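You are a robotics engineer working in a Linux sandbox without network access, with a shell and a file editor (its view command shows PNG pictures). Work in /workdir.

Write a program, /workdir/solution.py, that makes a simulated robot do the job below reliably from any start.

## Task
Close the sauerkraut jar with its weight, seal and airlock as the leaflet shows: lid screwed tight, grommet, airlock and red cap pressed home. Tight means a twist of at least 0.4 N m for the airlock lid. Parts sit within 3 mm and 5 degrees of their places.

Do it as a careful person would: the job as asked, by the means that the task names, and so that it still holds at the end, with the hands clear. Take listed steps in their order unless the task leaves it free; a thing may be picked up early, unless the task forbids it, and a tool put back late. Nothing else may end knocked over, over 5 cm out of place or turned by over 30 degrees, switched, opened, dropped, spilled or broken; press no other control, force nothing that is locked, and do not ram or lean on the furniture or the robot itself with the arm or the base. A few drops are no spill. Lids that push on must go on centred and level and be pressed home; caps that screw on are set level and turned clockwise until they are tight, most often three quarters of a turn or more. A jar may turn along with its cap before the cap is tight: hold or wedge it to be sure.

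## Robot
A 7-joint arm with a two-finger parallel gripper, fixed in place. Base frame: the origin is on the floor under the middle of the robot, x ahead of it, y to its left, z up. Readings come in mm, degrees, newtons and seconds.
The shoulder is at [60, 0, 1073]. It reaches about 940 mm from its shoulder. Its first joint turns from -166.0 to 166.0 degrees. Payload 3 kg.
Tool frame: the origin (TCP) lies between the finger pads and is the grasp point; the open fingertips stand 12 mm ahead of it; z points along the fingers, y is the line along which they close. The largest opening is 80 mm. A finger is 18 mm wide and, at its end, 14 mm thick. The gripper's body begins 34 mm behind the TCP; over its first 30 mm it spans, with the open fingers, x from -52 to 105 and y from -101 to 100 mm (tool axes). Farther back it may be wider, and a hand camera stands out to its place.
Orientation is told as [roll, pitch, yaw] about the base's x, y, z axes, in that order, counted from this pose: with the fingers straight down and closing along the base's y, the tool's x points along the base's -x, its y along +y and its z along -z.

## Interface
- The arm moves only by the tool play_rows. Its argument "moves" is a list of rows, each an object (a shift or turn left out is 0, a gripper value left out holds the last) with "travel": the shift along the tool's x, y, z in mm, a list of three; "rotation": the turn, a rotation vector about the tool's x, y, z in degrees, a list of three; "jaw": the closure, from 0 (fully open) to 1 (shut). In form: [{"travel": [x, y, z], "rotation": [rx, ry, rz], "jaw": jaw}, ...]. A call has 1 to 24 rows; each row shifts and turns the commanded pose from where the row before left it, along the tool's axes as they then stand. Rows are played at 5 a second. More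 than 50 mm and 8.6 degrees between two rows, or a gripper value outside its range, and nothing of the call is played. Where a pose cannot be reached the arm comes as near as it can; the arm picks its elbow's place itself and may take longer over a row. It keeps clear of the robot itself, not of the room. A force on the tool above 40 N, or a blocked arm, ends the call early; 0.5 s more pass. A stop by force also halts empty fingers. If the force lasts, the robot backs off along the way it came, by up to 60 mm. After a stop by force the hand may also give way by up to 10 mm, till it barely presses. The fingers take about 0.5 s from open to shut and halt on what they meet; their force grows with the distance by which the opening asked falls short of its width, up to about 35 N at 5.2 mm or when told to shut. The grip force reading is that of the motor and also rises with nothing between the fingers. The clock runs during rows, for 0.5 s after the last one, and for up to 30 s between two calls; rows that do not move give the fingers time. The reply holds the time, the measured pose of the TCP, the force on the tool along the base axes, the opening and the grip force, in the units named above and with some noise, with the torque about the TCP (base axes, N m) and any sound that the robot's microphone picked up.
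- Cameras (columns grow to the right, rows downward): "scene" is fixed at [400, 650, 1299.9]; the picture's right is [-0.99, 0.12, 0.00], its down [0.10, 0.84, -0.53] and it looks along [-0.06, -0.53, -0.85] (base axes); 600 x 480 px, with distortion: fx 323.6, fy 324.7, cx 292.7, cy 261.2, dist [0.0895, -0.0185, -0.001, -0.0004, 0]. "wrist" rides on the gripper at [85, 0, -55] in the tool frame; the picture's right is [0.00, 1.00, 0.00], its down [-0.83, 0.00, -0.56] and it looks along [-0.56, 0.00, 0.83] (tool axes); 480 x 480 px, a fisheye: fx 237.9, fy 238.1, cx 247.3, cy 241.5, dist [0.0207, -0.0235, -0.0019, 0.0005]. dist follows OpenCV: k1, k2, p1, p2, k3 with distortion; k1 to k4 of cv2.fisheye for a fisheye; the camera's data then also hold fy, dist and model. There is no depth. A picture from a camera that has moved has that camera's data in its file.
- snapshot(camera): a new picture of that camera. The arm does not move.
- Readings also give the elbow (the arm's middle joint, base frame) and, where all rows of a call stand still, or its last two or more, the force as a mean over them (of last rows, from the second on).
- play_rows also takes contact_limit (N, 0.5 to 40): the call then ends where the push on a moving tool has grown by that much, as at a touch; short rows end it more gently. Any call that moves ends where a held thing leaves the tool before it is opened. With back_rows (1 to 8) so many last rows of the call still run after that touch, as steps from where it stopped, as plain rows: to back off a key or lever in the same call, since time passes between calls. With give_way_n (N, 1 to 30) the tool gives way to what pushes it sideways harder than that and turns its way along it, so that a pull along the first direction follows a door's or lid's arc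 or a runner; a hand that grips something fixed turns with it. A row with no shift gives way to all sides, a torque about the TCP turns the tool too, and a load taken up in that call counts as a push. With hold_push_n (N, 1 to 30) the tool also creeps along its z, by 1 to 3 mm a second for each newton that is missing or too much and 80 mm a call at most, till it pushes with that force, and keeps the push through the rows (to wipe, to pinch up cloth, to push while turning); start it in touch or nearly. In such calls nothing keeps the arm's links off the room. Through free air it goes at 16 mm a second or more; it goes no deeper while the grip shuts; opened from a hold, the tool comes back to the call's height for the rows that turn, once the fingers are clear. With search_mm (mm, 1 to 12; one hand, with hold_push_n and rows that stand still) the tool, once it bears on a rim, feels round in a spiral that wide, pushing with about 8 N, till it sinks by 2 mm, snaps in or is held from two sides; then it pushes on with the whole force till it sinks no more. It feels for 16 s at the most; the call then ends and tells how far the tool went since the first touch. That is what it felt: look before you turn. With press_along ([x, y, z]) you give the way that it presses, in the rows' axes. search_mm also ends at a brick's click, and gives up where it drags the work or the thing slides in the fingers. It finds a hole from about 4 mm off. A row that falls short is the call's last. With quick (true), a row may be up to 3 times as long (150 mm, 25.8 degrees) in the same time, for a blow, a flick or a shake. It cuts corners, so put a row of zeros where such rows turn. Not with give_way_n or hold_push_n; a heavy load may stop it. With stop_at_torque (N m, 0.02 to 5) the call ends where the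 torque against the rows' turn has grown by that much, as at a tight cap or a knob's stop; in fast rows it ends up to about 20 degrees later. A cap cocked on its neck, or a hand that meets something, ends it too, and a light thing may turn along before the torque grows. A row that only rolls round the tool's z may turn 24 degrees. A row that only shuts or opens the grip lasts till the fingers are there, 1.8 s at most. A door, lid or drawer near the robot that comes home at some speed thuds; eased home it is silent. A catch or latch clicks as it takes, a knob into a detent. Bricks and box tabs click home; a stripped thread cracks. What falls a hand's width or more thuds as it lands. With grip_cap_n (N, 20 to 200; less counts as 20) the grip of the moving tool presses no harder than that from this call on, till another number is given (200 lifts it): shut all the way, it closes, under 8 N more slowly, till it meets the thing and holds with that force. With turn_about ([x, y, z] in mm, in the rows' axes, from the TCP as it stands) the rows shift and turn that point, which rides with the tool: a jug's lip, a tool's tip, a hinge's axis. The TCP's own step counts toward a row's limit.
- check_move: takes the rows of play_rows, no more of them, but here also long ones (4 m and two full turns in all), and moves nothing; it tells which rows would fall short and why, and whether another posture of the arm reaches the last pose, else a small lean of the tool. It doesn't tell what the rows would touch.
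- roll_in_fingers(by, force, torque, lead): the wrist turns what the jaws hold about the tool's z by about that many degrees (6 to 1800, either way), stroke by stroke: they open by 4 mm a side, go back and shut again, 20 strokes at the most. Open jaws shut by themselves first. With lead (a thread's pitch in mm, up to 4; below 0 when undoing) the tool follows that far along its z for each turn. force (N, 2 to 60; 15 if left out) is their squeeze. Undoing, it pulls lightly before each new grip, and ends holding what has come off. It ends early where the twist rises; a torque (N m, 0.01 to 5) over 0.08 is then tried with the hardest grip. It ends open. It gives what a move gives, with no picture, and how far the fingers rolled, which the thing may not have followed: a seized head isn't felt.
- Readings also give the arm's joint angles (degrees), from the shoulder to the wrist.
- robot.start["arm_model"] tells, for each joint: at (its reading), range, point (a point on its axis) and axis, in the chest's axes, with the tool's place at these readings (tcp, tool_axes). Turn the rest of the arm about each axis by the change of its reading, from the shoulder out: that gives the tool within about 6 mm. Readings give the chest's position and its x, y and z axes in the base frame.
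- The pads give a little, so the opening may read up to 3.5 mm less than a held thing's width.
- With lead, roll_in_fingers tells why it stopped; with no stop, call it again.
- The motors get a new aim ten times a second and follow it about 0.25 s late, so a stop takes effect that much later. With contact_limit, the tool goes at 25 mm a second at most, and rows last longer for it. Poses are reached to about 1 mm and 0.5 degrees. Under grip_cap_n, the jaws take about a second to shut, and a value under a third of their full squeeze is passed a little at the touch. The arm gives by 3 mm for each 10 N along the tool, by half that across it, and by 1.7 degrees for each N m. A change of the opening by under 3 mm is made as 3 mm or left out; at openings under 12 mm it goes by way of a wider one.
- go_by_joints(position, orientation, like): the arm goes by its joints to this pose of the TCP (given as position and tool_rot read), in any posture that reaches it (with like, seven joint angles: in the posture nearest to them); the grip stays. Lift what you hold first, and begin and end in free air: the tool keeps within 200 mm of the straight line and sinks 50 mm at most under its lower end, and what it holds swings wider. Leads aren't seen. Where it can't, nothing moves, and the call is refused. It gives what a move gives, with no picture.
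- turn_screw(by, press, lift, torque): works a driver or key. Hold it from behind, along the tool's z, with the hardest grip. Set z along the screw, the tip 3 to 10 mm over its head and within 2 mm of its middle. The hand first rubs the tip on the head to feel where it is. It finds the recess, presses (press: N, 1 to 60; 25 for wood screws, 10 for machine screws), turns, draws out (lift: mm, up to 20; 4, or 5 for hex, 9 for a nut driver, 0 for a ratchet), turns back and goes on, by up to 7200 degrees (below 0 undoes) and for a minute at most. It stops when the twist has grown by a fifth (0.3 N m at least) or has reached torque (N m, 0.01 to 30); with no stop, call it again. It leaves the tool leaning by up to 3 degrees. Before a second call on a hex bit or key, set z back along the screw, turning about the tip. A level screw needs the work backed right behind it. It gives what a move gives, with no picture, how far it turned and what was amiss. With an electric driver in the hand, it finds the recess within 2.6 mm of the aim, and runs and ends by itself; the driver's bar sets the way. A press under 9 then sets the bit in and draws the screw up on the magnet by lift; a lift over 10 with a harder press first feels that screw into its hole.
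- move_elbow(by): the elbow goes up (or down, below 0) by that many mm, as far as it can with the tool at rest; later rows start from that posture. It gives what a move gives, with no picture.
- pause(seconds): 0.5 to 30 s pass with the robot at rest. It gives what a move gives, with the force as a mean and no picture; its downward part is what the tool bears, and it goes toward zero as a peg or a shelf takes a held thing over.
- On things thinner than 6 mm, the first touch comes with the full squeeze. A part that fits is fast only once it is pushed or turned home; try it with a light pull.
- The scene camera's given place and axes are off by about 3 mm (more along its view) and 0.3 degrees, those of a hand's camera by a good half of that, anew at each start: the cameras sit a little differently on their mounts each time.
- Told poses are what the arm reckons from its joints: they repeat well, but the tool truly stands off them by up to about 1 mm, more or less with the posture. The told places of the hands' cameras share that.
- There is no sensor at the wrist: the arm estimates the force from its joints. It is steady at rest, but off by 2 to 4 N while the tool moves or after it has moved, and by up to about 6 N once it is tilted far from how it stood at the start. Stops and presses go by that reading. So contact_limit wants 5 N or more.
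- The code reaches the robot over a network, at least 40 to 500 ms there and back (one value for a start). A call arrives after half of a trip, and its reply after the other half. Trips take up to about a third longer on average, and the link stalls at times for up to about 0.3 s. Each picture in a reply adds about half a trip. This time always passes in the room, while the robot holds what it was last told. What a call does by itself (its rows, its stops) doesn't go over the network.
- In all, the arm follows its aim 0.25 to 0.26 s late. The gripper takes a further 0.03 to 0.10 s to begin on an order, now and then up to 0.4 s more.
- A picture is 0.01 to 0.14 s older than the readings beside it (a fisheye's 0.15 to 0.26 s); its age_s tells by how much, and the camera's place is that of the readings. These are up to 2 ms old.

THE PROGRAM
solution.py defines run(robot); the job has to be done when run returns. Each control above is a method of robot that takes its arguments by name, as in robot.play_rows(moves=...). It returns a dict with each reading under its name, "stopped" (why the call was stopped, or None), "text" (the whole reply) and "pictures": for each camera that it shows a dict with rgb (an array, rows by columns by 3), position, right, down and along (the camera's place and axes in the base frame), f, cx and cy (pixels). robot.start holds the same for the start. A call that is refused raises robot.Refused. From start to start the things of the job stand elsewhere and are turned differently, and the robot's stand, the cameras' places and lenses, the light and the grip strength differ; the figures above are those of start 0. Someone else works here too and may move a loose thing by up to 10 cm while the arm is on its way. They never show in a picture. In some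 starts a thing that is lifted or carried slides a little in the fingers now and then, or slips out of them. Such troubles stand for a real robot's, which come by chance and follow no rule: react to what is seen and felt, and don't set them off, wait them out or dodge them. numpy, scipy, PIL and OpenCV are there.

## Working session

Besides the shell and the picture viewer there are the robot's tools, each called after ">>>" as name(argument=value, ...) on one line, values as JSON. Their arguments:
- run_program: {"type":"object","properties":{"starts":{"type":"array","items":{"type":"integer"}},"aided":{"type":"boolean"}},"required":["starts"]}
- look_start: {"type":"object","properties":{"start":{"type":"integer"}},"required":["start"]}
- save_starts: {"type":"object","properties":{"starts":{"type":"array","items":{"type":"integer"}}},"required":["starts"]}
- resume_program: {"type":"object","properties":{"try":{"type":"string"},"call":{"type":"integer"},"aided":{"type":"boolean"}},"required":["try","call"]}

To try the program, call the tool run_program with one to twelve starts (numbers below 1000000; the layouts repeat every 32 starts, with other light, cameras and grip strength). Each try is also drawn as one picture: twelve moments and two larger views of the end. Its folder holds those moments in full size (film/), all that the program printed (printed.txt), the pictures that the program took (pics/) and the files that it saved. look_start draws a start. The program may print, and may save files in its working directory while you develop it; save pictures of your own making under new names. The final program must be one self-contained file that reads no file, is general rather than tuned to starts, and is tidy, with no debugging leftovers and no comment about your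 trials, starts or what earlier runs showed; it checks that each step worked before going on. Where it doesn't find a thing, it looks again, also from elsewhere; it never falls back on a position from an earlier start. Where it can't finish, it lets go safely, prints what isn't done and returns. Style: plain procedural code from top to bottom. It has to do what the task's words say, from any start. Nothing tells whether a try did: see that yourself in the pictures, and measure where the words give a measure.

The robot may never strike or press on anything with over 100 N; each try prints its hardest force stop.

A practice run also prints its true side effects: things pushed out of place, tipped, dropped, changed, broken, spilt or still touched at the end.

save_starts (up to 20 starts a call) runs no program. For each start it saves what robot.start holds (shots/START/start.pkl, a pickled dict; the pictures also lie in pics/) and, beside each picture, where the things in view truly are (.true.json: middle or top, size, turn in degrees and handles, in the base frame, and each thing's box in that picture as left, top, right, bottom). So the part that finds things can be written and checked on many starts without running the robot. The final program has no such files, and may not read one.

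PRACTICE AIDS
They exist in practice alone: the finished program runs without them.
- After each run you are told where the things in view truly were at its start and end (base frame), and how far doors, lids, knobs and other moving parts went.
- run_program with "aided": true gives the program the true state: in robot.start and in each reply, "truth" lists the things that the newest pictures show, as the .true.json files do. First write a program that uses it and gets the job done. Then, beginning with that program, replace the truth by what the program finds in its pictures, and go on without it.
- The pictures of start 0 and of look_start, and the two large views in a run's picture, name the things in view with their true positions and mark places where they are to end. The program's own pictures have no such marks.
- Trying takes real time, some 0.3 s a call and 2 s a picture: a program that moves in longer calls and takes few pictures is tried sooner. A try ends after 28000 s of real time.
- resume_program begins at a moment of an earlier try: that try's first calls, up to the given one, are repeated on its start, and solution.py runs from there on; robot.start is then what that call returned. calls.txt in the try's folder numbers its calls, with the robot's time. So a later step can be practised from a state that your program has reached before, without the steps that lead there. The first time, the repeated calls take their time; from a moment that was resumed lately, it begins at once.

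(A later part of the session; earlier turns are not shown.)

```bash
cd /workdir && cat runs/019_start122/log.txt | tail -120
```

```text
[106 178s]   plan 0.5s n=101 cost 3 gap 32 slant 8 joints False [ -9.  11.  18. 130. -13.  34.  49.]
[110 183s]   fit measure_held seal v24 score 0.92 swell -0.40 moved [ 0.2 -0.  -0.2] 0.4deg err [ 0.4 -0.2  0.4] tilt 0.2/0
[110 183s]   held [  1.2 -36.7  21.5] [ -7.3   0.8 -56.8] 7.4
[113 188s]    STOP play_rows [612.0, 82.8, 928.8] [-1.2, 0.6, 2.0] [0.11, 0.0, -0.07] 7.4 stopped in row 11: the force on the tool changed by as much as was asked; the commanded pose now lies on the row's line, as far along as the
[113 188s]   lowered to 166.8 (asked 162.0) err [0.1 0.6 0.3] tilt 0.5/1 off jar [0.3 0.7]
[113 188s] >> let_go seal 10
[115 191s] >> check seal
[117 194s]   plan 0.2s n=8 cost 1 gap 84 slant 0 joints False [-10.   5.  15. 127.  -2.  47.  76.]
[125 205s]   fit check seal v26 score 0.85 swell -0.57 moved [0.3 0.2 0.4] 0.5deg err [0.1 0.1 0.9] tilt 0.5/0
[125 205s] >> pick lid
[126 207s]   plan 0.5s n=105 cost 18 gap 90 slant 0 joints False [ -25.   10.   10.  136.   -3.   34. -103.]
[131 214s]   plan 0.5s n=97 cost 24 gap 74 slant 0 joints False [-36.  10.  20. 136.  -6.  35.  49.]
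[135 222s]   found v28 1.9s 
        lid 0.79 [ 549.1 -131.   757.9] err [ 0.1 -0.  -0.1] tilt 0.0/0
[136 225s]   plan 1.0s n=224 cost 1 gap 48 slant 0 joints False [-34.  28.  16. 134. -21.  21.  60.]
[141 231s]   fit pick lid v29 score 0.00 swell 0.00 moved [0. 0. 0.] 0.0deg err [-27.9  67.   -0.1] tilt 0.0/0
[141 231s] PRINT lid: the lid has moved
[141 231s] >> pick lid
[142 233s]   plan 0.5s n=103 cost 17 gap 74 slant 0 joints False [-36.  10.  20. 136.  -6.  34.  49.]
[147 240s]   plan 0.5s n=103 cost 24 gap 79 slant 0 joints False [ -26.   10.   11.  136.   -3.   34. -133.]
[151 248s]   found v31 2.2s 
        lid 0.90 [ 577.  -197.4  757.9] err [ 0.   0.6 -0.1] tilt 0.0/0
[152 252s]   plan 0.5s n=106 cost 17 gap 146 slant 0 joints False [ -28.   16.    7.  127.   -3.   38. -139.]
[157 259s]   plan 0.5s n=92 cost 24 gap 114 slant 0 joints False [-30.  16.   9. 127.  -4.  38.  12.]
[161 266s]   found v33 1.6s 
        lid 0.86 [ 577.2 -197.2  757.8] err [ 0.2  0.8 -0.2] tilt 0.0/0
[162 270s]   plan 0.9s n=238 cost 0 gap 64 slant 0 joints False [-28.  32.   6. 125.  -8.  24.  14.]
[167 276s]   fit pick lid v34 score 0.86 swell -0.66 moved [ 0.6 -0.  -0.1] 0.0deg err [ 0.8  0.7 -0.3] tilt 0.0/0
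[172 284s]   fit measure_held lid v35 score 0.77 swell -0.15 moved [ 0.  -0.  -0.3] 1.7deg err [ 0.7 -0.8 -1.1] tilt 1.7/0
[172 284s]   held [-0.7 -0.  37.4] [ -1.9  -0.  -57.3] 49.0
[172 284s] >> bring lid 185.0
[173 286s]   plan 0.3s n=81 cost 1 gap 52 slant 2 joints False [-16.   8.  21. 131.  -5.  40.   9.]
[177 291s]   fit measure_held lid v36 score 0.75 swell -0.10 moved [ 0.2  0.  -0.5] 0.6deg err [ 1.6 -0.3 -1.7] tilt 0.6/2
[177 291s]   held [-0.9  0.  37.9] [ -2.5  -0.  -57.2] 49.0
[180 296s]    STOP play_rows [593.9, 49.8, 948.4] [2.4, 0.4, 3.2] [0.15, -0.08, -0.15] 49.0 stopped in row 11: the force on the tool changed by as much as was asked; the commanded pose now lies on the row's line, as far along as the
[180 296s]   lowered to 170.6 (asked 162.5) err [ 2.5 -0.2 -1.9] tilt 0.2/0 off jar [ 1.5 -0.3]
[180 296s] >> let_go lid
[182 298s] >> screw_lid
[183 299s]       . [592.8, 50.3, 1099.8] F [2.0, 1.7, 0.8] T [-0.23, 0.22, -0.11] 63.0 [595.0, 50.0, 931.0] 0
[184 300s]       . [592.8, 50.4, 1100.3] F [1.2, 0.6, 0.5] T [-0.09, 0.15, -0.09] 66.0 [595.0, 50.0, 931.0] 0
[184 300s]   plan 0.2s n=3 cost 7 gap 57 slant 0 joints True [ -34.   10.   40.  128.   -9.   44. -173.]
[185 306s]       . [595.7, 49.6, 1099.7] F [-0.1, -0.2, 0.7] T [0.09, -0.04, -0.03] 66.0 [595.0, 50.0, 931.0] 0
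[186 307s]       . [595.7, 49.4, 976.2] F [1.8, 0.0, 0.5] T [0.0, 0.19, -0.07] 66.0 [595.0, 50.0, 931.0] 0
[187 309s]       . [595.7, 49.2, 947.3] F [1.0, 1.7, 0.9] T [-0.18, 0.01, 0.05] 66.0 [595.0, 50.0, 931.0] 0
[188 310s]       . [595.6, 49.7, 947.2] F [-0.2, 1.5, 0.9] T [-0.32, -0.12, 0.11] 49.3 [595.0, 50.0, 931.0] 0
[189 316s]       . [595.0, 51.4, 943.5] F [-1.7, 5.1, 4.2] T [-0.07, 0.08, 0.04] 49.3 [596.0, 51.0, 927.0] 0
[190 317s]       . [594.9, 51.6, 943.4] F [0.8, 1.8, 1.4] T [-0.2, 0.0, 0.01] 65.3 [596.0, 51.0, 927.0] 0
[191 318s]       . [595.6, 49.1, 967.7] F [-0.2, -1.6, 0.9] T [0.35, -0.12, 0.0] 65.3 [596.0, 51.0, 927.0] 0
[192 321s]       . [596.1, 49.0, 967.7] F [-0.1, 0.4, 1.9] T [0.0, -0.06, -0.06] 65.3 [596.0, 51.0, 927.0] 0
[193 323s]       . [594.8, 51.5, 943.5] F [-0.9, -0.1, 1.8] T [0.03, -0.09, -0.06] 65.3 [596.0, 51.0, 927.0] 0
[194 324s]       . [594.9, 50.7, 943.6] F [-0.2, -2.6, 0.8] T [0.09, -0.1, -0.03] 49.3 [596.0, 51.0, 927.0] 0
[195 331s]       . [594.5, 50.2, 939.6] F [0.7, -3.6, 4.3] T [-0.23, 0.28, -0.01] 49.3 [594.0, 51.0, 923.0] 0
[196 333s]       . [594.7, 49.9, 939.4] F [0.1, 0.8, 1.8] T [-0.12, 0.18, -0.09] 65.3 [595.0, 50.0, 923.0] 0
[197 334s]       . [594.6, 52.5, 963.4] F [-0.7, 1.1, 1.1] T [-0.19, 0.04, -0.08] 65.3 [595.0, 50.0, 923.0] 0
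[198 337s]       . [594.5, 51.5, 963.3] F [-0.2, 1.2, -0.3] T [-0.25, -0.1, -0.16] 65.3 [595.0, 50.0, 923.0] 0
[199 338s]       . [594.9, 50.4, 939.5] F [-2.3, 1.2, 1.3] T [-0.11, -0.25, -0.01] 65.3 [595.0, 50.0, 923.0] 0
[200 340s]       . [594.8, 50.5, 939.5] F [-0.9, 2.3, 3.4] T [-0.17, -0.14, -0.06] 49.3 [595.0, 50.0, 923.0] 0
[201 343s]    STOP play_rows [594.7, 49.8, 938.6] [1.4, 2.6, 0.5] [0.02, 0.14, -0.09] 49.3 stopped in row 8: the torque grew by the amount asked; the commanded pose is now the measured one
[201 343s]       . [594.7, 49.8, 938.6] F [1.4, 2.6, 0.5] T [0.02, 0.14, -0.09] 49.3 [595.0, 50.0, 921.0] 0
[202 344s]       . [594.7, 49.8, 938.6] F [0.2, 2.2, 1.1] T [-0.06, 0.16, 0.23] 49.3 [595.0, 50.0, 921.0] 0
[203 344s]       . [594.8, 49.7, 938.6] F [-0.2, 0.1, 0.6] T [0.08, 0.15, 0.36] 49.3 [595.0, 50.0, 921.0] 0
[204 345s]       . [594.8, 49.9, 938.6] F [1.0, 0.9, 1.0] T [-0.01, 0.25, 0.57] 49.3 [595.0, 50.0, 921.0] 0
[205 346s]       . [594.9, 49.8, 938.6] F [2.3, 0.9, 2.4] T [-0.18, 0.54, 0.42] 49.2 [595.0, 50.0, 921.0] 0
[206 347s]       . [594.9, 49.8, 938.6] F [2.6, 1.3, 1.7] T [-0.04, 0.17, 0.49] 49.1 [595.0, 50.0, 921.0] 0
[207 347s]       . [594.8, 49.8, 938.6] F [2.6, 1.1, 1.1] T [-0.23, 0.54, 0.46] 49.0 [595.0, 50.0, 921.0] 0
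[208 348s]       . [594.9, 49.8, 938.6] F [1.4, 0.1, 0.5] T [-0.13, 0.29, 0.49] 48.8 [595.0, 50.0, 921.0] 0
[209 349s]       . [594.8, 49.8, 938.6] F [0.6, -0.4, -0.4] T [0.11, -0.06, 0.32] 48.6 [595.0, 50.0, 921.0] 0
[210 350s]       . [594.8, 49.9, 938.6] F [0.1, 0.1, 1.4] T [0.15, -0.13, 0.27] 48.3 [595.0, 50.0, 921.0] 0
[211 350s]       . [594.8, 49.9, 938.6] F [0.1, 0.8, 1.4] T [0.17, -0.13, 0.28] 48.0 [595.0, 50.0, 921.0] 0
[212 351s]       . [594.7, 50.2, 938.6] F [-0.6, 0.7, 1.4] T [-0.08, 0.36, 0.56] 48.0 [595.0, 50.0, 921.0] 0
[213 352s]       . [594.8, 50.4, 938.3] F [0.2, 0.7, 0.1] T [0.09, 0.18, 0.91] 48.0 [595.0, 50.0, 921.0] 0
[214 353s]       . [594.8, 50.3, 938.3] F [-1.0, 0.8, -1.6] T [0.04, 0.09, -0.02] 65.0 [595.0, 50.0, 921.0] 0
[215 354s]       . [594.7, 50.4, 963.3] F [-0.2, 1.9, 1.7] T [-0.07, 0.14, -0.01] 65.0 [595.0, 50.0, 921.0] 0
[215 354s] >> check lid
[217 356s]   plan 0.2s n=8 cost 0 gap 84 slant 0 joints False [  -1.    3.    6.  126.   -0.   50. -105.]
[225 367s]   fit check lid v38 score 0.79 swell -0.71 moved [-0.1 -0.8 -0.1] 2.6deg err [-0.2  0.  -0.1] tilt 2.6/0
[225 367s] >> pick grommet
[226 368s]   plan 0.5s n=108 cost 19 gap 35 slant 0 joints False [-4. 34.  0. 98. -0. 48. -4.]
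[231 376s]   plan 0.5s n=106 cost 26 gap 29 slant 0 joints False [ -18.   35.   16.   98.  -12.   48. -147.]
[235 384s]   found v40 1.0s 
        grommet 0.99 [730.9 -46.2 748.8] err [-0.1 -0.2 -0.2] tilt 0.0/0
[236 387s]   plan 0.9s n=56 cost 17 gap 19 slant 15 joints False [-2. 54. -3. 79.  6. 61.  7.]
[241 397s]   fit pick grommet v41 score 0.98 swell -0.02 moved [0.4 0.4 0. ] 0.0deg err [ 0.3  0.2 -0.2] tilt 0.0/0
[244 402s] PRINT grommet: the fingers missed the grommet
[244 402s] >> pick grommet
[246 405s]   plan 0.5s n=111 cost 19 gap 36 slant 0 joints False [-2. 34. -2. 98.  1. 48. -5.]
[251 412s]   plan 0.6s n=106 cost 26 gap 29 slant 0 joints False [ -16.   35.   14.   98.  -11.   48. -148.]
[255 420s]   found v43 1.2s 
        grommet 1.00 [730.8 -45.6 749.2] err [-0.2 -0.6  0.2] tilt 0.0/0
[256 423s]   plan 0.9s n=61 cost 17 gap 16 slant 15 joints False [ -16.   49.   11.   94.   10.   41. -106.]
[261 430s]   fit pick grommet v44 score 0.90 swell -0.30 moved [-0.3  0.7 -0. ] 0.0deg err [-0.5  0.1  0.2] tilt 0.0/0
[264 434s] PRINT grommet: the fingers missed the grommet
[264 434s] >> pick grommet
[266 438s]   plan 0.5s n=98 cost 19 gap 35 slant 0 joints False [-3. 34. -0. 98.  0. 48. -4.]
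[271 446s]   plan 0.5s n=106 cost 25 gap 29 slant 0 joints False [ -17.   35.   15.   98.  -11.   48. -147.]
[275 454s]   found v46 1.1s 
        grommet 1.01 [731.1 -45.3 748.8] err [ 0.1 -0.3 -0.2] tilt 0.0/0
[276 458s]   plan 0.9s n=65 cost 17 gap 16 slant 15 joints False [ -17.   49.   12.   94.    9.   40. -106.]
[281 465s]   fit pick grommet v47 score 0.92 swell -0.28 moved [-0.4  0.7 -0. ] 0.0deg err [-0.4  0.4 -0.2] tilt 0.0/0
[284 469s] PRINT grommet: the fingers missed the grommet
[284 469s] >> pick grommet
[286 473s]   plan 0.5s n=95 cost 19 gap 35 slant 0 joints False [-4. 34. -0. 98.  0. 48. -4.]
[291 481s]   plan 0.5s n=106 cost 26 gap 29 slant 0 joints False [ -17.   35.   15.   98.  -12.   48. -147.]
[295 489s]   found v49 1.0s 
        grommet 1.00 [732.1 -45.2 749. ] err [ 0.1 -0.2  0. ] tilt 0.0/0
[296 492s]   plan 0.9s n=63 cost 17 gap 19 slant 15 joints False [-2. 54. -3. 79.  6. 62.  7.]
[301 502s]   fit pick grommet v50 score 0.97 swell 0.02 moved [ 0.1 -0.1  0. ] 0.0deg err [ 0.2 -0.3  0. ] tilt 0.0/0
[304 507s] PRINT grommet: the fingers missed the grommet
[304 507s] PRINT Not done: grommet, body, float, cap
[306 510s] END real 441 cpu 48
[306 510s]     weight [ -2.  -1. 884.] 0
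[306 510s]     seal [  0.   0. 912.] 0
[306 510s]     float [ 63. 160. 765.] 0
[306 510s]     lid [  0.   0. 921.] 0
[306 510s]     grommet [137. -96. 749.] 0
[306 510s]     body [ 109. -256.  757.] 90
[306 510s]     cap [ 32. 323. 746.] 0
[306 510s]     jar [  0.   0. 832.] 0
[306 510s]     block [ 200. -160.  752.] 0
[306 510s]     leaflet [334. 154. 873.] 0
```

```bash
cd /workdir && cat p1_base.py p2_plan.py
```

```text
"""Close the sauerkraut jar: weight, seal, lid, grommet, airlock body, float, cap.

Lengths are in mm, angles in degrees, forces in N; positions are in the base frame.
"""
from itertools import product
from types import SimpleNamespace

import cv2
import numpy as np
from scipy.spatial.transform import Rotation

TABLE = 740.0
TRAVEL = 1100.0
UP = np.array([0.0, 0.0, 1.0])
TOOL_DOWN = np.diag([-1.0, 1.0, -1.0])
MAP_CORNER, MAP_CELL, MAP_SIZE = np.array([-500.0, -700.0]), 4.0, 475
RIM = 176.0

# Each part as coaxial tubes: outer radius, bottom, top, inner radius.
SHAPES = {
    "weight": [(35, 0, 12, 0), (10.5, 12, 36, 0)],
    "seal": [(36, 0, 10, 33), (41.5, 10, 13, 33)],
    "lid": [(46.5, 0, 20, 0), (25, 20, 37, 0)],
    "grommet": [(7, 0, 9, 0), (12, 9, 19, 0)],
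    "body": [(4, 0, 20, 0), (11, 20, 23, 0), (17, 23, 84, 0)],
    "float": [(11, 0, 50, 0)],
    "cap": [(20, 0, 13, 0)],
}
# Where the fingertips go, measured from the part's foot, and the opening at which they hold it.
GRIPS = {"weight": (24, 21.5), "seal": (8.5, 7.5), "lid": (24, 49), "grommet": (11, 22.5),
         "body": (44, 33), "float": (41, 21), "cap": (1.5, 38.5)}
# The height above the table at which each part's foot belongs.
SEATS = {"weight": 126.0, "seal": 166.0, "lid": 162.5, "grommet": 191.5, "body": 192.0, "float": 218.0, "cap": 266.5}

now = SimpleNamespace(robot=None, reply=None, held=None, sounds=[])
arm = SimpleNamespace()
camera = SimpleNamespace(mount=None, cream=None, error=np.zeros(6))
room = SimpleNamespace(parts={}, jar=None, jar_yaw=0.0, fitted=[], maps=[], cloth=None)


class Trouble(Exception):
    """A step went wrong in a way that another attempt may put right."""


# ---------------------------------------------------------------- geometry

def unit(v):
    return v / np.linalg.norm(v, axis=-1, keepdims=True)


def turn(axis, degrees):
    return Rotation.from_rotvec(np.radians(degrees) * np.asarray(axis, float)).as_matrix()


def heading(degrees):
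    return turn(UP, degrees)[:, 0]


def azimuth(v):
    return np.degrees(np.arctan2(v[1], v[0]))


def angle_between(a, b):
    return np.degrees(np.arccos(np.clip(a @ b, -1, 1)))


def least_turn(a, b):
    """The smallest rotation that takes direction a to direction b."""
    return Rotation.align_vectors([b], [a])[0].as_matrix()


def pose(foot, axis=UP):
    return SimpleNamespace(foot=np.array(foot, float), axis=np.array(axis, float))


def length(name):
    return SHAPES[name][-1][2]


def middle(name, part):
    return part.foot + length(name) / 2 * part.axis


def tool_axes(yaw, lean=0.0):
    """Fingers down, camera looking toward yaw; a positive lean points the fingers that way too."""
    return turn(UP, yaw) @ turn([0, 1, 0], -lean) @ TOOL_DOWN


# ---------------------------------------------------------------- moving

def act(call, **arguments):
    now.reply = getattr(now.robot, call)(**arguments)
    now.sounds += [sound.strip() for sound in (now.reply.get("heard") or "").split(",") if sound]
    return now.reply


def tool_pose():
    told = Rotation.from_euler("xyz", now.reply["tool_rot"], degrees=True).as_matrix()
    return np.array(now.reply["position"], float), told @ TOOL_DOWN


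def move(goal, axes=None, step=40.0, **limits):
    """Go straight to a pose. Returns why the arm stopped early, or None."""
    place, old = tool_pose()
    spin = Rotation.from_matrix(old.T @ (old if axes is None else axes)).as_rotvec(degrees=True)
    count = int(np.ceil(max(1, np.linalg.norm(goal - place) / step, np.linalg.norm(spin) / 8)))
    rows = []
    for k in range(count):
        row_axes = old @ Rotation.from_rotvec(spin * k / count, degrees=True).as_matrix()
        rows.append({"travel": (row_axes.T @ (goal - place) / count).tolist(),
                     "rotation": (spin / count).tolist()})
    for k in range(0, count, 24):
        if act("play_rows", moves=rows[k:k + 24], **limits)["stopped"]:
            return now.reply["stopped"]
    return None


def rise(height, **limits):
    return move(tool_pose()[0] + height * UP, **limits)


def set_jaws(opening, **limits):
    act("play_rows", moves=[{"jaw": float(np.clip(1 - opening / 80, 0, 1))}], **limits)
    return now.reply["opening"]


# ---------------------------------------------------------------- the arm's model

def learn_arm(start):
    """Keep the joint axes, and cover the arm's links with balls that include a safety margin."""
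    model, chest = start["arm_model"], np.array(start["chest position"])
    arm.at = np.array(model["at"])
    arm.low, arm.high = np.array(model["range"]).T
    arm.points, arm.axes = np.array(model["point"]) + chest, unit(np.array(model["axis"]))
    arm.tcp, arm.tool = np.array(model["tcp"]) + chest, np.array(model["tool_axes"]).T
    elbow, wrist, flange = arm.points[[3, 4, 6]]
    forearm, hinge, spindle = arm.axes[4:]
    out = unit(np.cross(spindle, np.cross(flange - wrist, spindle)))
    balls = [(3, elbow + 50 * side * arm.axes[3], 60) for side in (-1, 1)]
    balls += [(4, wrist - back * forearm + side * hinge, radius) for back, side, radius in (
        (310, 0, 60), (250, 0, 58), (200, 20, 54), (160, 55, 42), (115, 80, 36), (60, 85, 42),
        (0, 80, 52), (0, 40, 52))]
    balls += [(5, wrist + far * out + down * spindle, 49) for far, down in (
        (0, 0), (45, 0), (88, -30), (88, 15), (88, 55))]
    arm.balls = [(link, centre, radius + 10) for link, centre, radius in balls]


def hand_balls(opening):
    """Rows of x, y, z, radius in the tool frame, margins included; the fingers come first."""
    balls = [(x, side * (opening / 2 + out), z, radius) for side in (-1, 1) for x, out, z, radius in (
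        (-3, 7, 5, 7), (3, 7, 5, 7), (0, 8, -8, 10), (0, 14, -24, 14))]
    balls += [(0, y, -54, 25) for y in range(-81, 82, 27)]
    balls += [(0, y, -76, 36) for y in range(-70, 71, 35)]
    balls += [(-40, y, z, 17) for y in (-14, 14) for z in (-54, -80)]
    balls += [(93, 0, -65, 29), (55, 0, -88, 17), (0, 0, -120, 52), (0, -62, -122, 36), (0, 70, -112, 30)]
    return np.array(balls, float)


def forward(joints):
    """Tool poses, and each link's motion since the start, for rows of joint angles."""
    axes, shift, links = np.tile(np.eye(3), (len(joints), 1, 1)), np.zeros((len(joints), 3)), []
    for j in range(7):
        step = turn(arm.axes[j], joints[:, j, None] - arm.at[j])
        shift = shift + np.einsum("nij,nj->ni", axes, arm.points[j] - step @ arm.points[j])
        axes = axes @ step
        links.append((axes, shift))
    return axes @ arm.tcp + shift, axes @ arm.tool, links


def inverse(places, axes, joints, rounds):
    """The nearest joint angles that give these poses, and the errors that remain."""
    for _ in range(rounds):
        at, facing, links = forward(joints)
        error = np.hstack([places - at, 200 * Rotation.from_matrix(axes @ facing.swapaxes(1, 2)).as_rotvec()])
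        jacobian = np.zeros((len(joints), 6, 7))
        for j, (link_axes, shift) in enumerate(links):
            line = link_axes @ arm.axes[j]
            jacobian[:, :3, j] = np.cross(line, at - link_axes @ arm.points[j] - shift)
            jacobian[:, 3:, j] = 200 * line
        pull = np.linalg.solve(jacobian @ jacobian.swapaxes(1, 2) + 100 * np.eye(6), error[..., None])
        change = np.degrees(jacobian.swapaxes(1, 2) @ pull)[..., 0]
        change /= np.maximum(1, abs(change).max(axis=1, keepdims=True) / 25)
        joints = np.clip(joints + change, arm.low + 3, arm.high - 3)
    return joints, np.linalg.norm(error, axis=1)


# ---------------------------------------------------------------- keeping clear

def solid(foot, axes, low, high, radius, half=(0.0, 0.0)):
    """A cylinder, or with half sizes a box with round corners, along the third of its axes."""
    return foot, axes, low, high, radius, np.array(half)


def solids_of(name, foot, axis):
    return [solid(foot, least_turn(UP, axis), low, high, radius) for radius, low, high, _ in SHAPES[name]]


def stack_top():
    return max([RIM] + [SEATS[name] + length(name) for name in room.fitted])


def obstacles(without=None):
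    solids = [piece for name, part in room.parts.items() if name != without
              for piece in solids_of(name, part.foot, part.axis)]
    if room.jar is not None:
        axes = turn(UP, room.jar_yaw)
        solids += [solid(room.jar, axes, 0, 8, 0, (71, 84)), solid(room.jar, axes, 0, 41, 0, (62, 62)),
                   solid(room.jar, axes, 0, 150, 26, (19, 19)), solid(room.jar, axes, 0, RIM, 43)]
        solids += [piece for name in room.fitted if name != without
                   for piece in solids_of(name, room.jar + SEATS[name] * UP, UP)]
    return solids


def gaps(points, solids):
    """Distances from points to the table, to these solids and to all that is on the map."""
    gap = points[..., 2] - TABLE
    for foot, axes, low, high, radius, half in solids:
        local = (points - foot) @ axes
        aside = np.hypot(*np.moveaxis(np.maximum(abs(local[..., :2]) - half, 0), -1, 0)) - radius
        beyond = np.maximum(low - local[..., 2], local[..., 2] - high)
        gap = np.minimum(gap, np.hypot(np.maximum(aside, 0), np.maximum(beyond, 0)))
    for distances, height in room.maps:
        cell = np.clip((points[..., :2] - MAP_CORNER) / MAP_CELL, 0, MAP_SIZE - 1).astype(int)
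        above = np.maximum(points[..., 2] - TABLE - height, 0)
        gap = np.minimum(gap, np.hypot(distances[cell[..., 1], cell[..., 0]], above))
    return gap


def hand_gap(places, axes, balls, solids):
    """The least room that the hand has at each pose. The fingers need less of it than the rest."""
    points = places[:, None] + balls[:, :3] @ axes.swapaxes(1, 2)
    gap = gaps(points, solids) - balls[:, 3]
    fingers = gaps(points[:, :8] + 1.5 * UP, solids) - balls[:8, 3]
    return np.minimum(gap[:, 8:].min(axis=1), np.where(fingers < 0, fingers, 12 + 4 * fingers).min(axis=1))


def arm_gap(joints, balls, solids):
    places, axes, links = forward(joints)
    points = np.stack([links[link][0] @ centre + links[link][1] for link, centre, _ in arm.balls], axis=1)
    gap = gaps(points, solids) - [radius for _, _, radius in arm.balls]
    return np.minimum(gap.min(axis=1), hand_gap(places, axes, balls, solids))


def follow(joints, places, axes, balls, solids, steps):
    """Try straight moves on the model: the joints at their ends, and the least room on the way."""
    first, facing, _ = forward(joints)
    spin = Rotation.from_matrix(axes @ facing.swapaxes(1, 2)).as_rotvec()
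    least = np.full(len(joints), np.inf)
    for share in np.arange(1, steps + 1) / steps:
        before = joints
        joints, error = inverse(first + share * (places - first),
                                Rotation.from_rotvec(share * spin).as_matrix() @ facing, joints, 4)
        failed = (error > 2) | (abs(joints - before).max(axis=1) > 35) | (joints[:, 3] < 28)
        least = np.minimum(least, np.where(failed, -100, arm_gap(joints, balls, solids)))
    return joints, least


def overhead(places, axes):
    """Places at travelling height over these, drawn in toward the shoulder as far as the reach needs."""
    high = np.column_stack([places[:, :2], np.maximum(places[:, 2], TRAVEL)])
    wrist = high - 207 * axes[:, :, 2] - arm.points[0]
    flat = np.linalg.norm(wrist[:, :2], axis=1)
    most = np.sqrt(np.maximum(765 ** 2 - wrist[:, 2] ** 2, 1))
    high[:, :2] -= unit(wrist[:, :2]) * np.maximum(flat - most, 0)[:, None]
    return high


def plan(poses, balls, solids, hover, most=70):
    """Routes from overhead down to poses given as (place, axes, cost), the best route first.

    Each pose is tried from the present posture, and from postures with the elbow swung aside.
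    """
    places, axes, costs = (np.array(column) for column in zip(*poses))
    room_left = hand_gap(places, axes, balls, solids)
    order = np.argsort(costs + 30 * np.exp(-np.maximum(room_left, 0) / 10))
    order = order[room_left[order] > 0][:most]
    if not len(order):
        return []
    present = np.array(now.reply["joint angles"])
    high = overhead(places[order], axes[order])
    direct, direct_gap = follow(np.tile(present, (len(order), 1)), high, axes[order], balls, solids, 14)
    swings = np.repeat([0, -35, 35, -70, 70], len(order))
    index = np.tile(order, 5)
    bearing = azimuth((places[index] - arm.points[0]).T)
    roll = (bearing - azimuth(axes[index, :, 1].T) + 90 + 225) % 360 - 225
    seeds = np.column_stack([bearing - 0.6 * swings, 0 * swings + 35, swings, 0 * swings + 90,
                             -0.6 * swings, 0 * swings + 55, roll])
    swung, error = inverse(np.tile(high, (5, 1)), axes[index], seeds, 25)
    swung_gap = np.where(error < 2, np.inf, -100)
    for share in np.linspace(0.1, 1, 8):
        between = present + share * (swung - present)
        sagging = forward(between)[0][:, 2] < TRAVEL - 15
        swung_gap = np.minimum(swung_gap, np.where(sagging, -100, arm_gap(between, balls, solids)))
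    index = np.concatenate([order, index])
    top, least = np.vstack([direct, swung]), np.concatenate([direct_gap, swung_gap])
    by_joints = np.arange(len(top)) >= len(order)
    joints, gap = follow(top, places[index] + hover * UP, axes[index], balls, solids, 8)
    joints, last_gap = follow(joints, places[index], axes[index], balls, solids, 3)
    least = np.minimum(least, np.minimum(gap, last_gap))
    slack = np.minimum(joints - arm.low, arm.high - joints).min(axis=1)
    total = (costs[index] + 30 * np.exp(-np.maximum(least, 0) / 10) + 20 * np.exp(-slack / 10) + 4 * by_joints
             + 15 * np.exp(-(joints[:, 3] - 28) / 12) + 0.01 * abs(top - present).sum(axis=1))
    return [SimpleNamespace(choice=index[k], place=places[index[k]], axes=axes[index[k]], cost=total[k],
                            posture=top[k] if by_joints[k] else None, hover=hover, gap=least[k], joints=joints[k])
            for k in np.argsort(total) if least[k] > 0]


def travel(goal, axes=None, **options):
    """Move through what should be free air."""
    stopped = move(goal, axes, **options)
    if stopped or np.linalg.norm(tool_pose()[0] - goal) > 5:
        raise Trouble(stopped or "the arm fell short")


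def go_overhead():
    place, axes = tool_pose()
    if place[2] < TABLE + 80:
        travel(place + 40 * UP, step=20)
    if place[2] < TRAVEL - 5:
        travel(overhead(tool_pose()[0][None], axes[None])[0])


def take_route(routes):
    """Travel to the hovering place of the first of these routes that the arm accepts."""
    for route in routes[:8]:
        high = overhead(route.place[None], route.axes[None])[0]
        if route.posture is None:
            travel(high, route.axes)
        else:
            angles = Rotation.from_matrix(route.axes @ TOOL_DOWN).as_euler("xyz", degrees=True)
            try:
                act("go_by_joints", position=high.tolist(), orientation=angles.tolist(), like=route.posture.tolist())
            except now.robot.Refused:
                continue
            if now.reply["stopped"]:
                raise Trouble(now.reply["stopped"])
        travel(route.place + route.hover * UP, route.axes)
        return route
    raise Trouble("there is no clear way")
```

```bash
cd /workdir && cat p3_vision.py
```

```text
# ---------------------------------------------------------------- pictures

# How each thing looks, as (tone, value where the likeness is 0, value where it is 1).
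BLUE = [("tint", 0.06, 0.22), ("red", 0.1, -0.2)]
COLOURS = {
    "cloth": [("red", 0.07, 0.11), ("red", 0.6, 0.5), ("tint", -0.08, -0.05), ("tint", 0.1, 0.07), ("shade", -1, -0.8)],
    "kraut": [("tint", -0.03, -0.12), ("red", 0.3, 0.2), ("red", -0.3, -0.2)],
    "wood": [("tint", -0.15, -0.25), ("red", 0.15, 0.25), ("red", 0.65, 0.55)],
    "jar": [("red", 0.3, -0.1)],
    "weight": [("red", -0.03, -0.18), ("tint", 0.06, 0.02), ("tint", -0.25, -0.15)],
    "seal": [("red", 0.35, 0.55), ("tint", -0.1, -0.35)],
    "lid": BLUE,
    "grommet": [("shade", -0.5, -1.3), ("red", -0.35, -0.2), ("red", 0.7, 0.5)],
    "body": [("tint", 0.01, 0.06), ("tint", 0.2, 0.14), ("red", 0.2, 0.05)],
    "float": BLUE,
    "cap": [("red", 0.45, 0.85), ("tint", -0.2, 0)],
}
OUTLINES = {**SHAPES, "lid": SHAPES["lid"][1:], "jar": [(41, RIM - 1, RIM, 0)]}


def blur(image, width):
    return cv2.GaussianBlur(image.astype(np.float32), (0, 0), width)


def snapshot():
    act("pause", seconds=0.5)
    picture = now.robot.snapshot(camera="wrist")["pictures"]["wrist"]
    red, green, blue = np.moveaxis(np.log(blur(picture["rgb"], 0.7) + 6), -1, 0)
    view = SimpleNamespace(picture=picture, tool=tool_pose(), opening=now.reply["opening"], stack_top=stack_top(),
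                           red=red - green, blue=blue - green, light=red, likeness={})
    aim(view)
    return view


def aim(view):
    """Set a view's place and axes from the tool's pose and the camera's mount."""
    told = np.array([view.picture[key] for key in ("right", "down", "along")]).T
    view.eye = view.tool[0] + view.tool[1] @ camera.mount + told @ camera.error[:3]
    view.axes = told @ Rotation.from_rotvec(camera.error[3:], degrees=True).as_matrix()


def pixels(view, points):
    picture = view.picture
    x, y, z = np.moveaxis(((points - view.eye) @ view.axes).astype(np.float32), -1, 0)
    aside = np.hypot(x, y) + 1e-6
    angle = np.minimum(np.arctan2(aside, z), 1.5)
    scale = angle * np.polyval([*picture["dist"][::-1], 1], angle ** 2) / aside
    return np.dstack([picture["cx"] + picture["f"] * scale * x, picture["cy"] + picture["fy"] * scale * y])


def sample(view, image, points):
    """An image's values where these rows of points show in the fisheye picture."""
    return cv2.remap(image, pixels(view, points).astype(np.float32), None, cv2.INTER_LINEAR)


def in_sight(view, points):
    """Whether points are in the picture and hidden neither by the hand nor by the jar."""
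    place, axes = view.tool
    eye, ray = (view.eye - place) @ axes, unit(points - view.eye)
    right, down, along = np.moveaxis(ray @ view.axes, -1, 0)
    x, y, z = np.moveaxis(ray @ axes, -1, 0)
    seen = (along > 0.5) & (abs(right) < 0.82) & (abs(down) < 0.82) & (z > -0.41 * x)
    for face in (-10, 0, 10):
        far = (face - eye[0]) / np.minimum(x, -1e-3)
        ahead, out = eye[2] + far * z, abs(eye[1] + far * y) - view.opening / 2
        seen &= (ahead > 14) | (out < -2) | (out > 25 - 0.55 * ahead)
    if room.jar is not None:
        seen &= (points[..., 2] > TABLE + 100) | ~behind_jar(view.eye, points, view.stack_top)
    return seen


def behind_jar(eye, points, top):
    return hits(eye - room.jar, points - room.jar, [(54, 45, 150, 0), (48, 150, RIM + 8, 0), (26, RIM, top + 3, 0)])


def balance(views):
    """Find the colour of the cloth's cream squares, against which all tones are measured."""
    window, samples = np.ones((21, 21), np.uint8), []
    for view in views:
        low, high = cv2.erode(view.red, window), cv2.dilate(view.red, window)
        chequered = cv2.erode(np.uint8((high - low > 0.2) & (high - low < 0.65) & (view.light > 4)), window)
        cream = (chequered > 0) & (view.red < low + 0.2 * (high - low))
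        samples.append(np.column_stack([view.red[cream], view.blue[cream], view.light[cream]]))
    camera.cream = np.median(np.vstack(samples), axis=0)


def likeness(view, name):
    """How much each pixel looks like this thing. Tint and shade are the same on all squares of the cloth."""
    if name not in view.likeness:
        red = view.red - camera.cream[0]
        tint, shade = view.blue - camera.cream[1] + 0.1 * red, view.light + 0.42 * red
        cloth = (abs(red - 0.3) < 0.15) & (abs(tint) < 0.05) & (view.light > 4)
        shade = shade - (np.median(shade[cloth]) if cloth.sum() > 2000 else camera.cream[2])
        tones = {"red": red, "tint": tint, "shade": shade}
        ramps = [np.clip((tones[tone] - none) / (full - none), 0, 1) for tone, none, full in COLOURS[name]]
        view.likeness[name] = np.prod(ramps, axis=0).astype(np.float32)
    return view.likeness[name]


def calibrate(views):
    """Find the error of the camera's mount that makes the cloth's pattern agree between these views."""
    points = map_points(0)[::2, ::2]
    points = points[np.linalg.norm(points - room.jar, axis=-1) < 450][None]
    patterns, valid = [], []
    for view in views:
        red = np.clip(view.red - camera.cream[0], 0, 0.4)
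        detail = blur(red, 1.2) - blur(red, 12)
        patterns.append(detail / np.sqrt(blur(detail ** 2, 12) + 1e-4))
        cloth = cv2.erode(cv2.dilate(likeness(view, "cloth"), np.ones((21, 21))), np.ones((31, 31)))
        steep = unit(points - view.eye)[..., 2] < -0.55
        valid.append(steep & in_sight(view, points) & (sample(view, cloth, points) > 0.5))
    valid, spread = np.array(valid), np.array([1.5, 1.5, 2, 0.15, 0.15, 0.15])

    def misfit(scaled):
        camera.error = scaled * spread
        for view in views:
            aim(view)
        values = np.array([sample(view, pattern, points) for view, pattern in zip(views, patterns)])
        return (values - (values * valid).sum(axis=0) / np.maximum(valid.sum(axis=0), 1))[valid]

    scaled = np.zeros(6)
    for _ in range(8):
        slopes = np.array([(misfit(scaled + step) - misfit(scaled - step)) / 0.6 for step in 0.3 * np.eye(6)])
        errors = misfit(scaled)
        weighted = slopes / (0.8 + 20 * errors ** 2)
        scaled -= np.linalg.solve(weighted @ slopes.T + np.eye(6), weighted @ errors + scaled)
    misfit(scaled)


# ---------------------------------------------------------------- fitting outlines

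def hits(eye, points, tubes):
    """Whether the lines from the eye through points meet any of these upright tubes."""
    ray = points - eye
    slope = ray[..., :2] / np.where(abs(ray[..., 2:]) < 1e-6, 1e-6, ray[..., 2:])
    closest = eye[2] - slope @ eye[:2] / ((slope ** 2).sum(axis=-1) + 1e-12)
    hit = np.zeros(points.shape[:-1], bool)
    for outer, low, high, inner in tubes:
        near, bottom, top = (np.linalg.norm(eye[:2] + slope * (height - eye[2]), axis=-1)
                             for height in (np.clip(closest, low, high)[..., None], low, high))
        hit |= (near < outer) & (np.maximum(bottom, top) >= inner)
    return hit


def outline(name, part, eye):
    """Points on a part's outline as seen from the eye, and the outward directions there."""
    axes, tubes = least_turn(UP, part.axis), OUTLINES[name]
    eye = (eye - part.foot) @ axes
    points, tangents = [], []
    for outer, low, high, inner in tubes:
        for radius in {outer, inner} - {0}:
            around = np.linspace(0, 2 * np.pi, int(24 + radius), endpoint=False)
            ring = np.column_stack([np.cos(around), np.sin(around), 0 * around])
            points += [radius * ring + low * UP, radius * ring + high * UP]
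            tangents += [ring[:, [1, 0, 2]] * [-1, 1, 0]] * 2
        heights = np.arange(low + 1, high, 3.0)[:, None] * UP
        for side in (-1, 1):
            around = np.arctan2(eye[1], eye[0]) + side * np.arccos(outer / max(outer, np.hypot(*eye[:2])))
            points.append(heights + [outer * np.cos(around), outer * np.sin(around), 0])
            tangents.append(0 * heights + UP)
    points = np.vstack(points)
    outward = unit(np.cross(points - eye, np.vstack(tangents)))
    points, outward = np.vstack([points, points]), np.vstack([outward, -outward])
    keep = hits(eye, points - 0.3 * outward, tubes) & ~hits(eye, points + 0.3 * outward, tubes)
    return part.foot + points[keep] @ axes.T, outward[keep] @ axes.T


def edges(name, part, view, reach):
    """Where the picture has the part's edge, measured outward from its expected outline, and how plainly."""
    points, outward = outline(name, part, view.eye)
    pixel = np.linalg.norm(points.mean(axis=0) - view.eye) / view.picture["f"]
    offsets = np.linspace(-1, 1, 29) * (reach + 3.5 * pixel)
    lines = points[:, None] + offsets[:, None] * outward[:, None]
    profile = sample(view, likeness(view, name), lines)
    fall = cv2.GaussianBlur(np.float32(-np.gradient(profile, axis=1)), (0, 0), pixel / np.diff(offsets)[0], sigmaY=0.01)
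    best = np.argmax(fall * np.exp(-0.5 * (offsets / offsets[-1]) ** 2), axis=1)
    fall = np.maximum(fall, 0) * (abs(offsets - offsets[best, None]) < 2.5 * pixel + np.diff(offsets)[0])
    strength = fall.sum(axis=1)
    found = fall @ offsets / (strength + 1e-6)
    seen = in_sight(view, points) & in_sight(view, points + (found[:, None] + 2 * pixel) * outward)
    return SimpleNamespace(points=points[seen], outward=outward[seen], found=found[seen], strength=strength[seen],
                           pixel=pixel + 0 * found[seen], share=seen / len(seen))


def fit(name, guess, views, slack, reach=8.0, frame=np.eye(3)):
    """Fit a part's outline to the views; slack is how far it may shift (mm) and tip (degrees) in the frame's axes.

    The result's score is the part of the visible outline that agrees with the pictures.
    """
    pivot = (OUTLINES[name][0][1] + OUTLINES[name][-1][2]) / 2
    spread = np.array([*slack[:3], *np.radians(slack[3:]), 0.3])
    part, change = guess, np.zeros(7)
    for span in reach * np.array([1, 0.7, 0.4, 0.2, 0.1, 0]):
        found = [edges(name, part, view, span) for view in views]
        points, outward, offset, strength, pixel, share = (
            np.concatenate([getattr(edge, key) for edge in found])
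            for key in ("points", "outward", "found", "strength", "pixel", "share"))
        lever = np.cross(points - part.foot - pivot * part.axis, outward)
        slopes = np.column_stack([outward @ frame, lever @ frame, np.ones(len(points))]) * spread
        step = np.zeros(7)
        for _ in range(4):
            weight = strength ** 2 / (pixel ** 2 + ((offset - slopes @ step) / (0.7 + span / 3)) ** 2) / 2
            step = np.linalg.solve(slopes.T * weight @ slopes + np.eye(7), slopes.T * weight @ offset - change * ([1] * 6 + [0]))
        change[:6] += step[:6]
        axis = Rotation.from_rotvec(frame @ (change * spread)[3:6]).apply(guess.axis)
        part = pose(guess.foot + frame @ (change * spread)[:3] + pivot * (guess.axis - axis), axis)
    agree = np.minimum(strength / 0.7, 1) * np.exp(-0.5 * ((offset - slopes @ step) / (0.5 * pixel + 0.3)) ** 2)
    part.score = agree.sum() / max(len(agree), 15) * min(1, share.sum() / 0.3)
    part.swell = step[6] * spread[6]
    return part


# ---------------------------------------------------------------- finding things

def map_points(height):
    along = (np.arange(MAP_SIZE, dtype=np.float32) + 0.5) * MAP_CELL
    x, y = np.meshgrid(along + MAP_CORNER[0], along + MAP_CORNER[1])
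    return np.dstack([x, y, 0 * x + TABLE + height])


def disc(radius):
    return cv2.getStructuringElement(cv2.MORPH_ELLIPSE, (2 * round(radius / MAP_CELL) + 1,) * 2)


def largest(mask):
    _, labels, stats, _ = cv2.connectedComponentsWithStats(np.uint8(mask))
    return labels == 1 + np.argmax(np.append(stats[1:, cv2.CC_STAT_AREA], 0))


def bare_cloth(views):
    """The cells of the map in which any of the views shows the cloth."""
    points, bare = map_points(0), np.zeros((MAP_SIZE, MAP_SIZE), bool)
    for view in views:
        steep = unit(points - view.eye)[..., 2] < -0.45
        cloth = steep & in_sight(view, points) & (sample(view, likeness(view, "cloth"), points) > 0.5)
        cloth = cv2.morphologyEx(np.uint8(cloth), cv2.MORPH_OPEN, np.ones((3, 3)))
        bare |= largest(cv2.morphologyEx(cloth, cv2.MORPH_CLOSE, disc(12)))
    return bare


def from_above(views, names, height):
    """Maps of the likeness to each of these things, averaged over the views that show the cell."""
    points = map_points(height)
    totals, weights = np.zeros((len(names), MAP_SIZE, MAP_SIZE)), 0.02
    for view in views:
        weight = in_sight(view, points) * (400 / np.linalg.norm(points - view.eye, axis=-1)) ** 3
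        where = pixels(view, points).astype(np.float32)
        totals += [weight * cv2.remap(likeness(view, name), where, None, cv2.INTER_LINEAR) for name in names]
        weights = weights + weight
    return totals / weights


def peaks(heat, radius, count):
    """The places on the table where a map has its strongest patches of about this radius."""
    heat = blur(heat, 0.7 * radius / MAP_CELL) - blur(heat, 2 * radius / MAP_CELL)
    tops = (heat == cv2.dilate(heat, disc(radius))) & (heat > 0.02)
    return map_points(0)[tops][np.argsort(-heat[tops])[:count]]


def hull(mask):
    corners = cv2.convexHull(cv2.findNonZero(np.uint8(mask)))
    return cv2.fillConvexPoly(np.zeros(mask.shape, np.uint8), corners, 1)


def find_jar(views):
    """The jar is a tall yellowish column in the largest hole of the cloth, or None."""
    bare = bare_cloth(views)
    if bare.sum() < 5000:
        return None
    column = from_above(views, ["kraut"], 20)[0] * from_above(views, ["kraut"], SEATS["weight"])[0]
    spots = peaks(column * ~bare * cv2.erode(hull(bare), disc(80)), 45, 1)
    return spots[0] if len(spots) else None


def map_room(views):
    """Map what stands on the cloth besides the jar and the parts: tall things, and low wooden ones."""
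    bare = bare_cloth(views)
    inside = cv2.erode(hull(bare), disc(40)) > 0
    around = map_points(0) - room.jar
    timber, plate = from_above(views, ["wood"], 24)[0], from_above(views, ["kraut"], 8)[0]
    near = np.linalg.norm(around, axis=-1) < 130
    cover = [(plate[near] - 0.5)[(abs(around[near] @ turn(UP, yaw)) < (70, 83, 1)).all(axis=1)].sum()
             for yaw in range(180)]
    room.jar_yaw = float(np.argmax(cover))
    holder = (abs(around @ turn(UP, room.jar_yaw)) < (80, 93, 1)).all(axis=-1)
    wide = cv2.morphologyEx(np.uint8(~bare & ~holder), cv2.MORPH_OPEN, disc(60))
    tall = cv2.morphologyEx(cv2.dilate(wide, disc(26)) * ~bare * inside, cv2.MORPH_OPEN, disc(12)) > 0
    low = cv2.morphologyEx(np.uint8((timber > 0.6) & ~holder & inside), cv2.MORPH_OPEN, np.ones((4, 4))) > 0
    room.cloth = inside & ~tall
    room.maps = [(MAP_CELL * (cv2.distanceTransform(np.uint8(~mask), cv2.DIST_L2, 5) - 0.8).clip(0, 100), height)
                 for mask, height in ((tall, 270), (low, 26))]


def resting_poses(name, spot):
    """The ways in which a part can rest on the table with its middle over a spot."""
    axes = [UP, -UP] if name in ("seal", "grommet", "body") else [UP]
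    if name in ("grommet", "body", "float"):
        rising = 0.6 if name == "grommet" else 0
        axes += [unit(heading(yaw) + rising * UP) for yaw in range(0, 180 if name == "float" else 360, 45)]
    poses = [pose(spot - length(name) / 2 * axis, axis) for axis in axes]
    for part in poses:
        part.foot[2] += TABLE - lowest(name, part)
    return poses


def lowest(name, part):
    aside = np.hypot(*part.axis[:2])
    return part.foot[2] + min(height * part.axis[2] - radius * aside
                              for radius, *heights, _ in SHAPES[name] for height in heights)


def identify(name, spot, views):
    """The pose near a spot that explains the views best; a plain upright one is preferred."""
    views = [view for view in views if in_sight(view, spot + 15 * UP)]
    views = sorted(views, key=lambda view: np.linalg.norm(view.eye - spot))[:4]
    if not views:
        return None
    guesses = resting_poses(name, spot)
    fits = [fit(name, guess, views, (8, 8, 1, 0, 0, 25)) for guess in guesses]
    fits[0].score += 0.03
    best = max(fits, key=lambda part: part.score)
    loose = fit(name, best, views, (4, 4, 4, 8, 8, 8), 4)
    return loose if loose.score > best.score + 0.1 else best


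def find_parts(names, views):
    """The poses of those of the named parts that the views show."""
    found = {}
    for name, heat in zip(names, from_above(views, names, 16)):
        radius = max(tube[0] for tube in OUTLINES[name])
        for spot in peaks(heat * room.cloth, radius, 4):
            part = identify(name, spot, views)
            if part is not None and (name not in found or part.score > found[name].score):
                found[name] = part
            if name in found and found[name].score > 0.7:
                break
    return found
```

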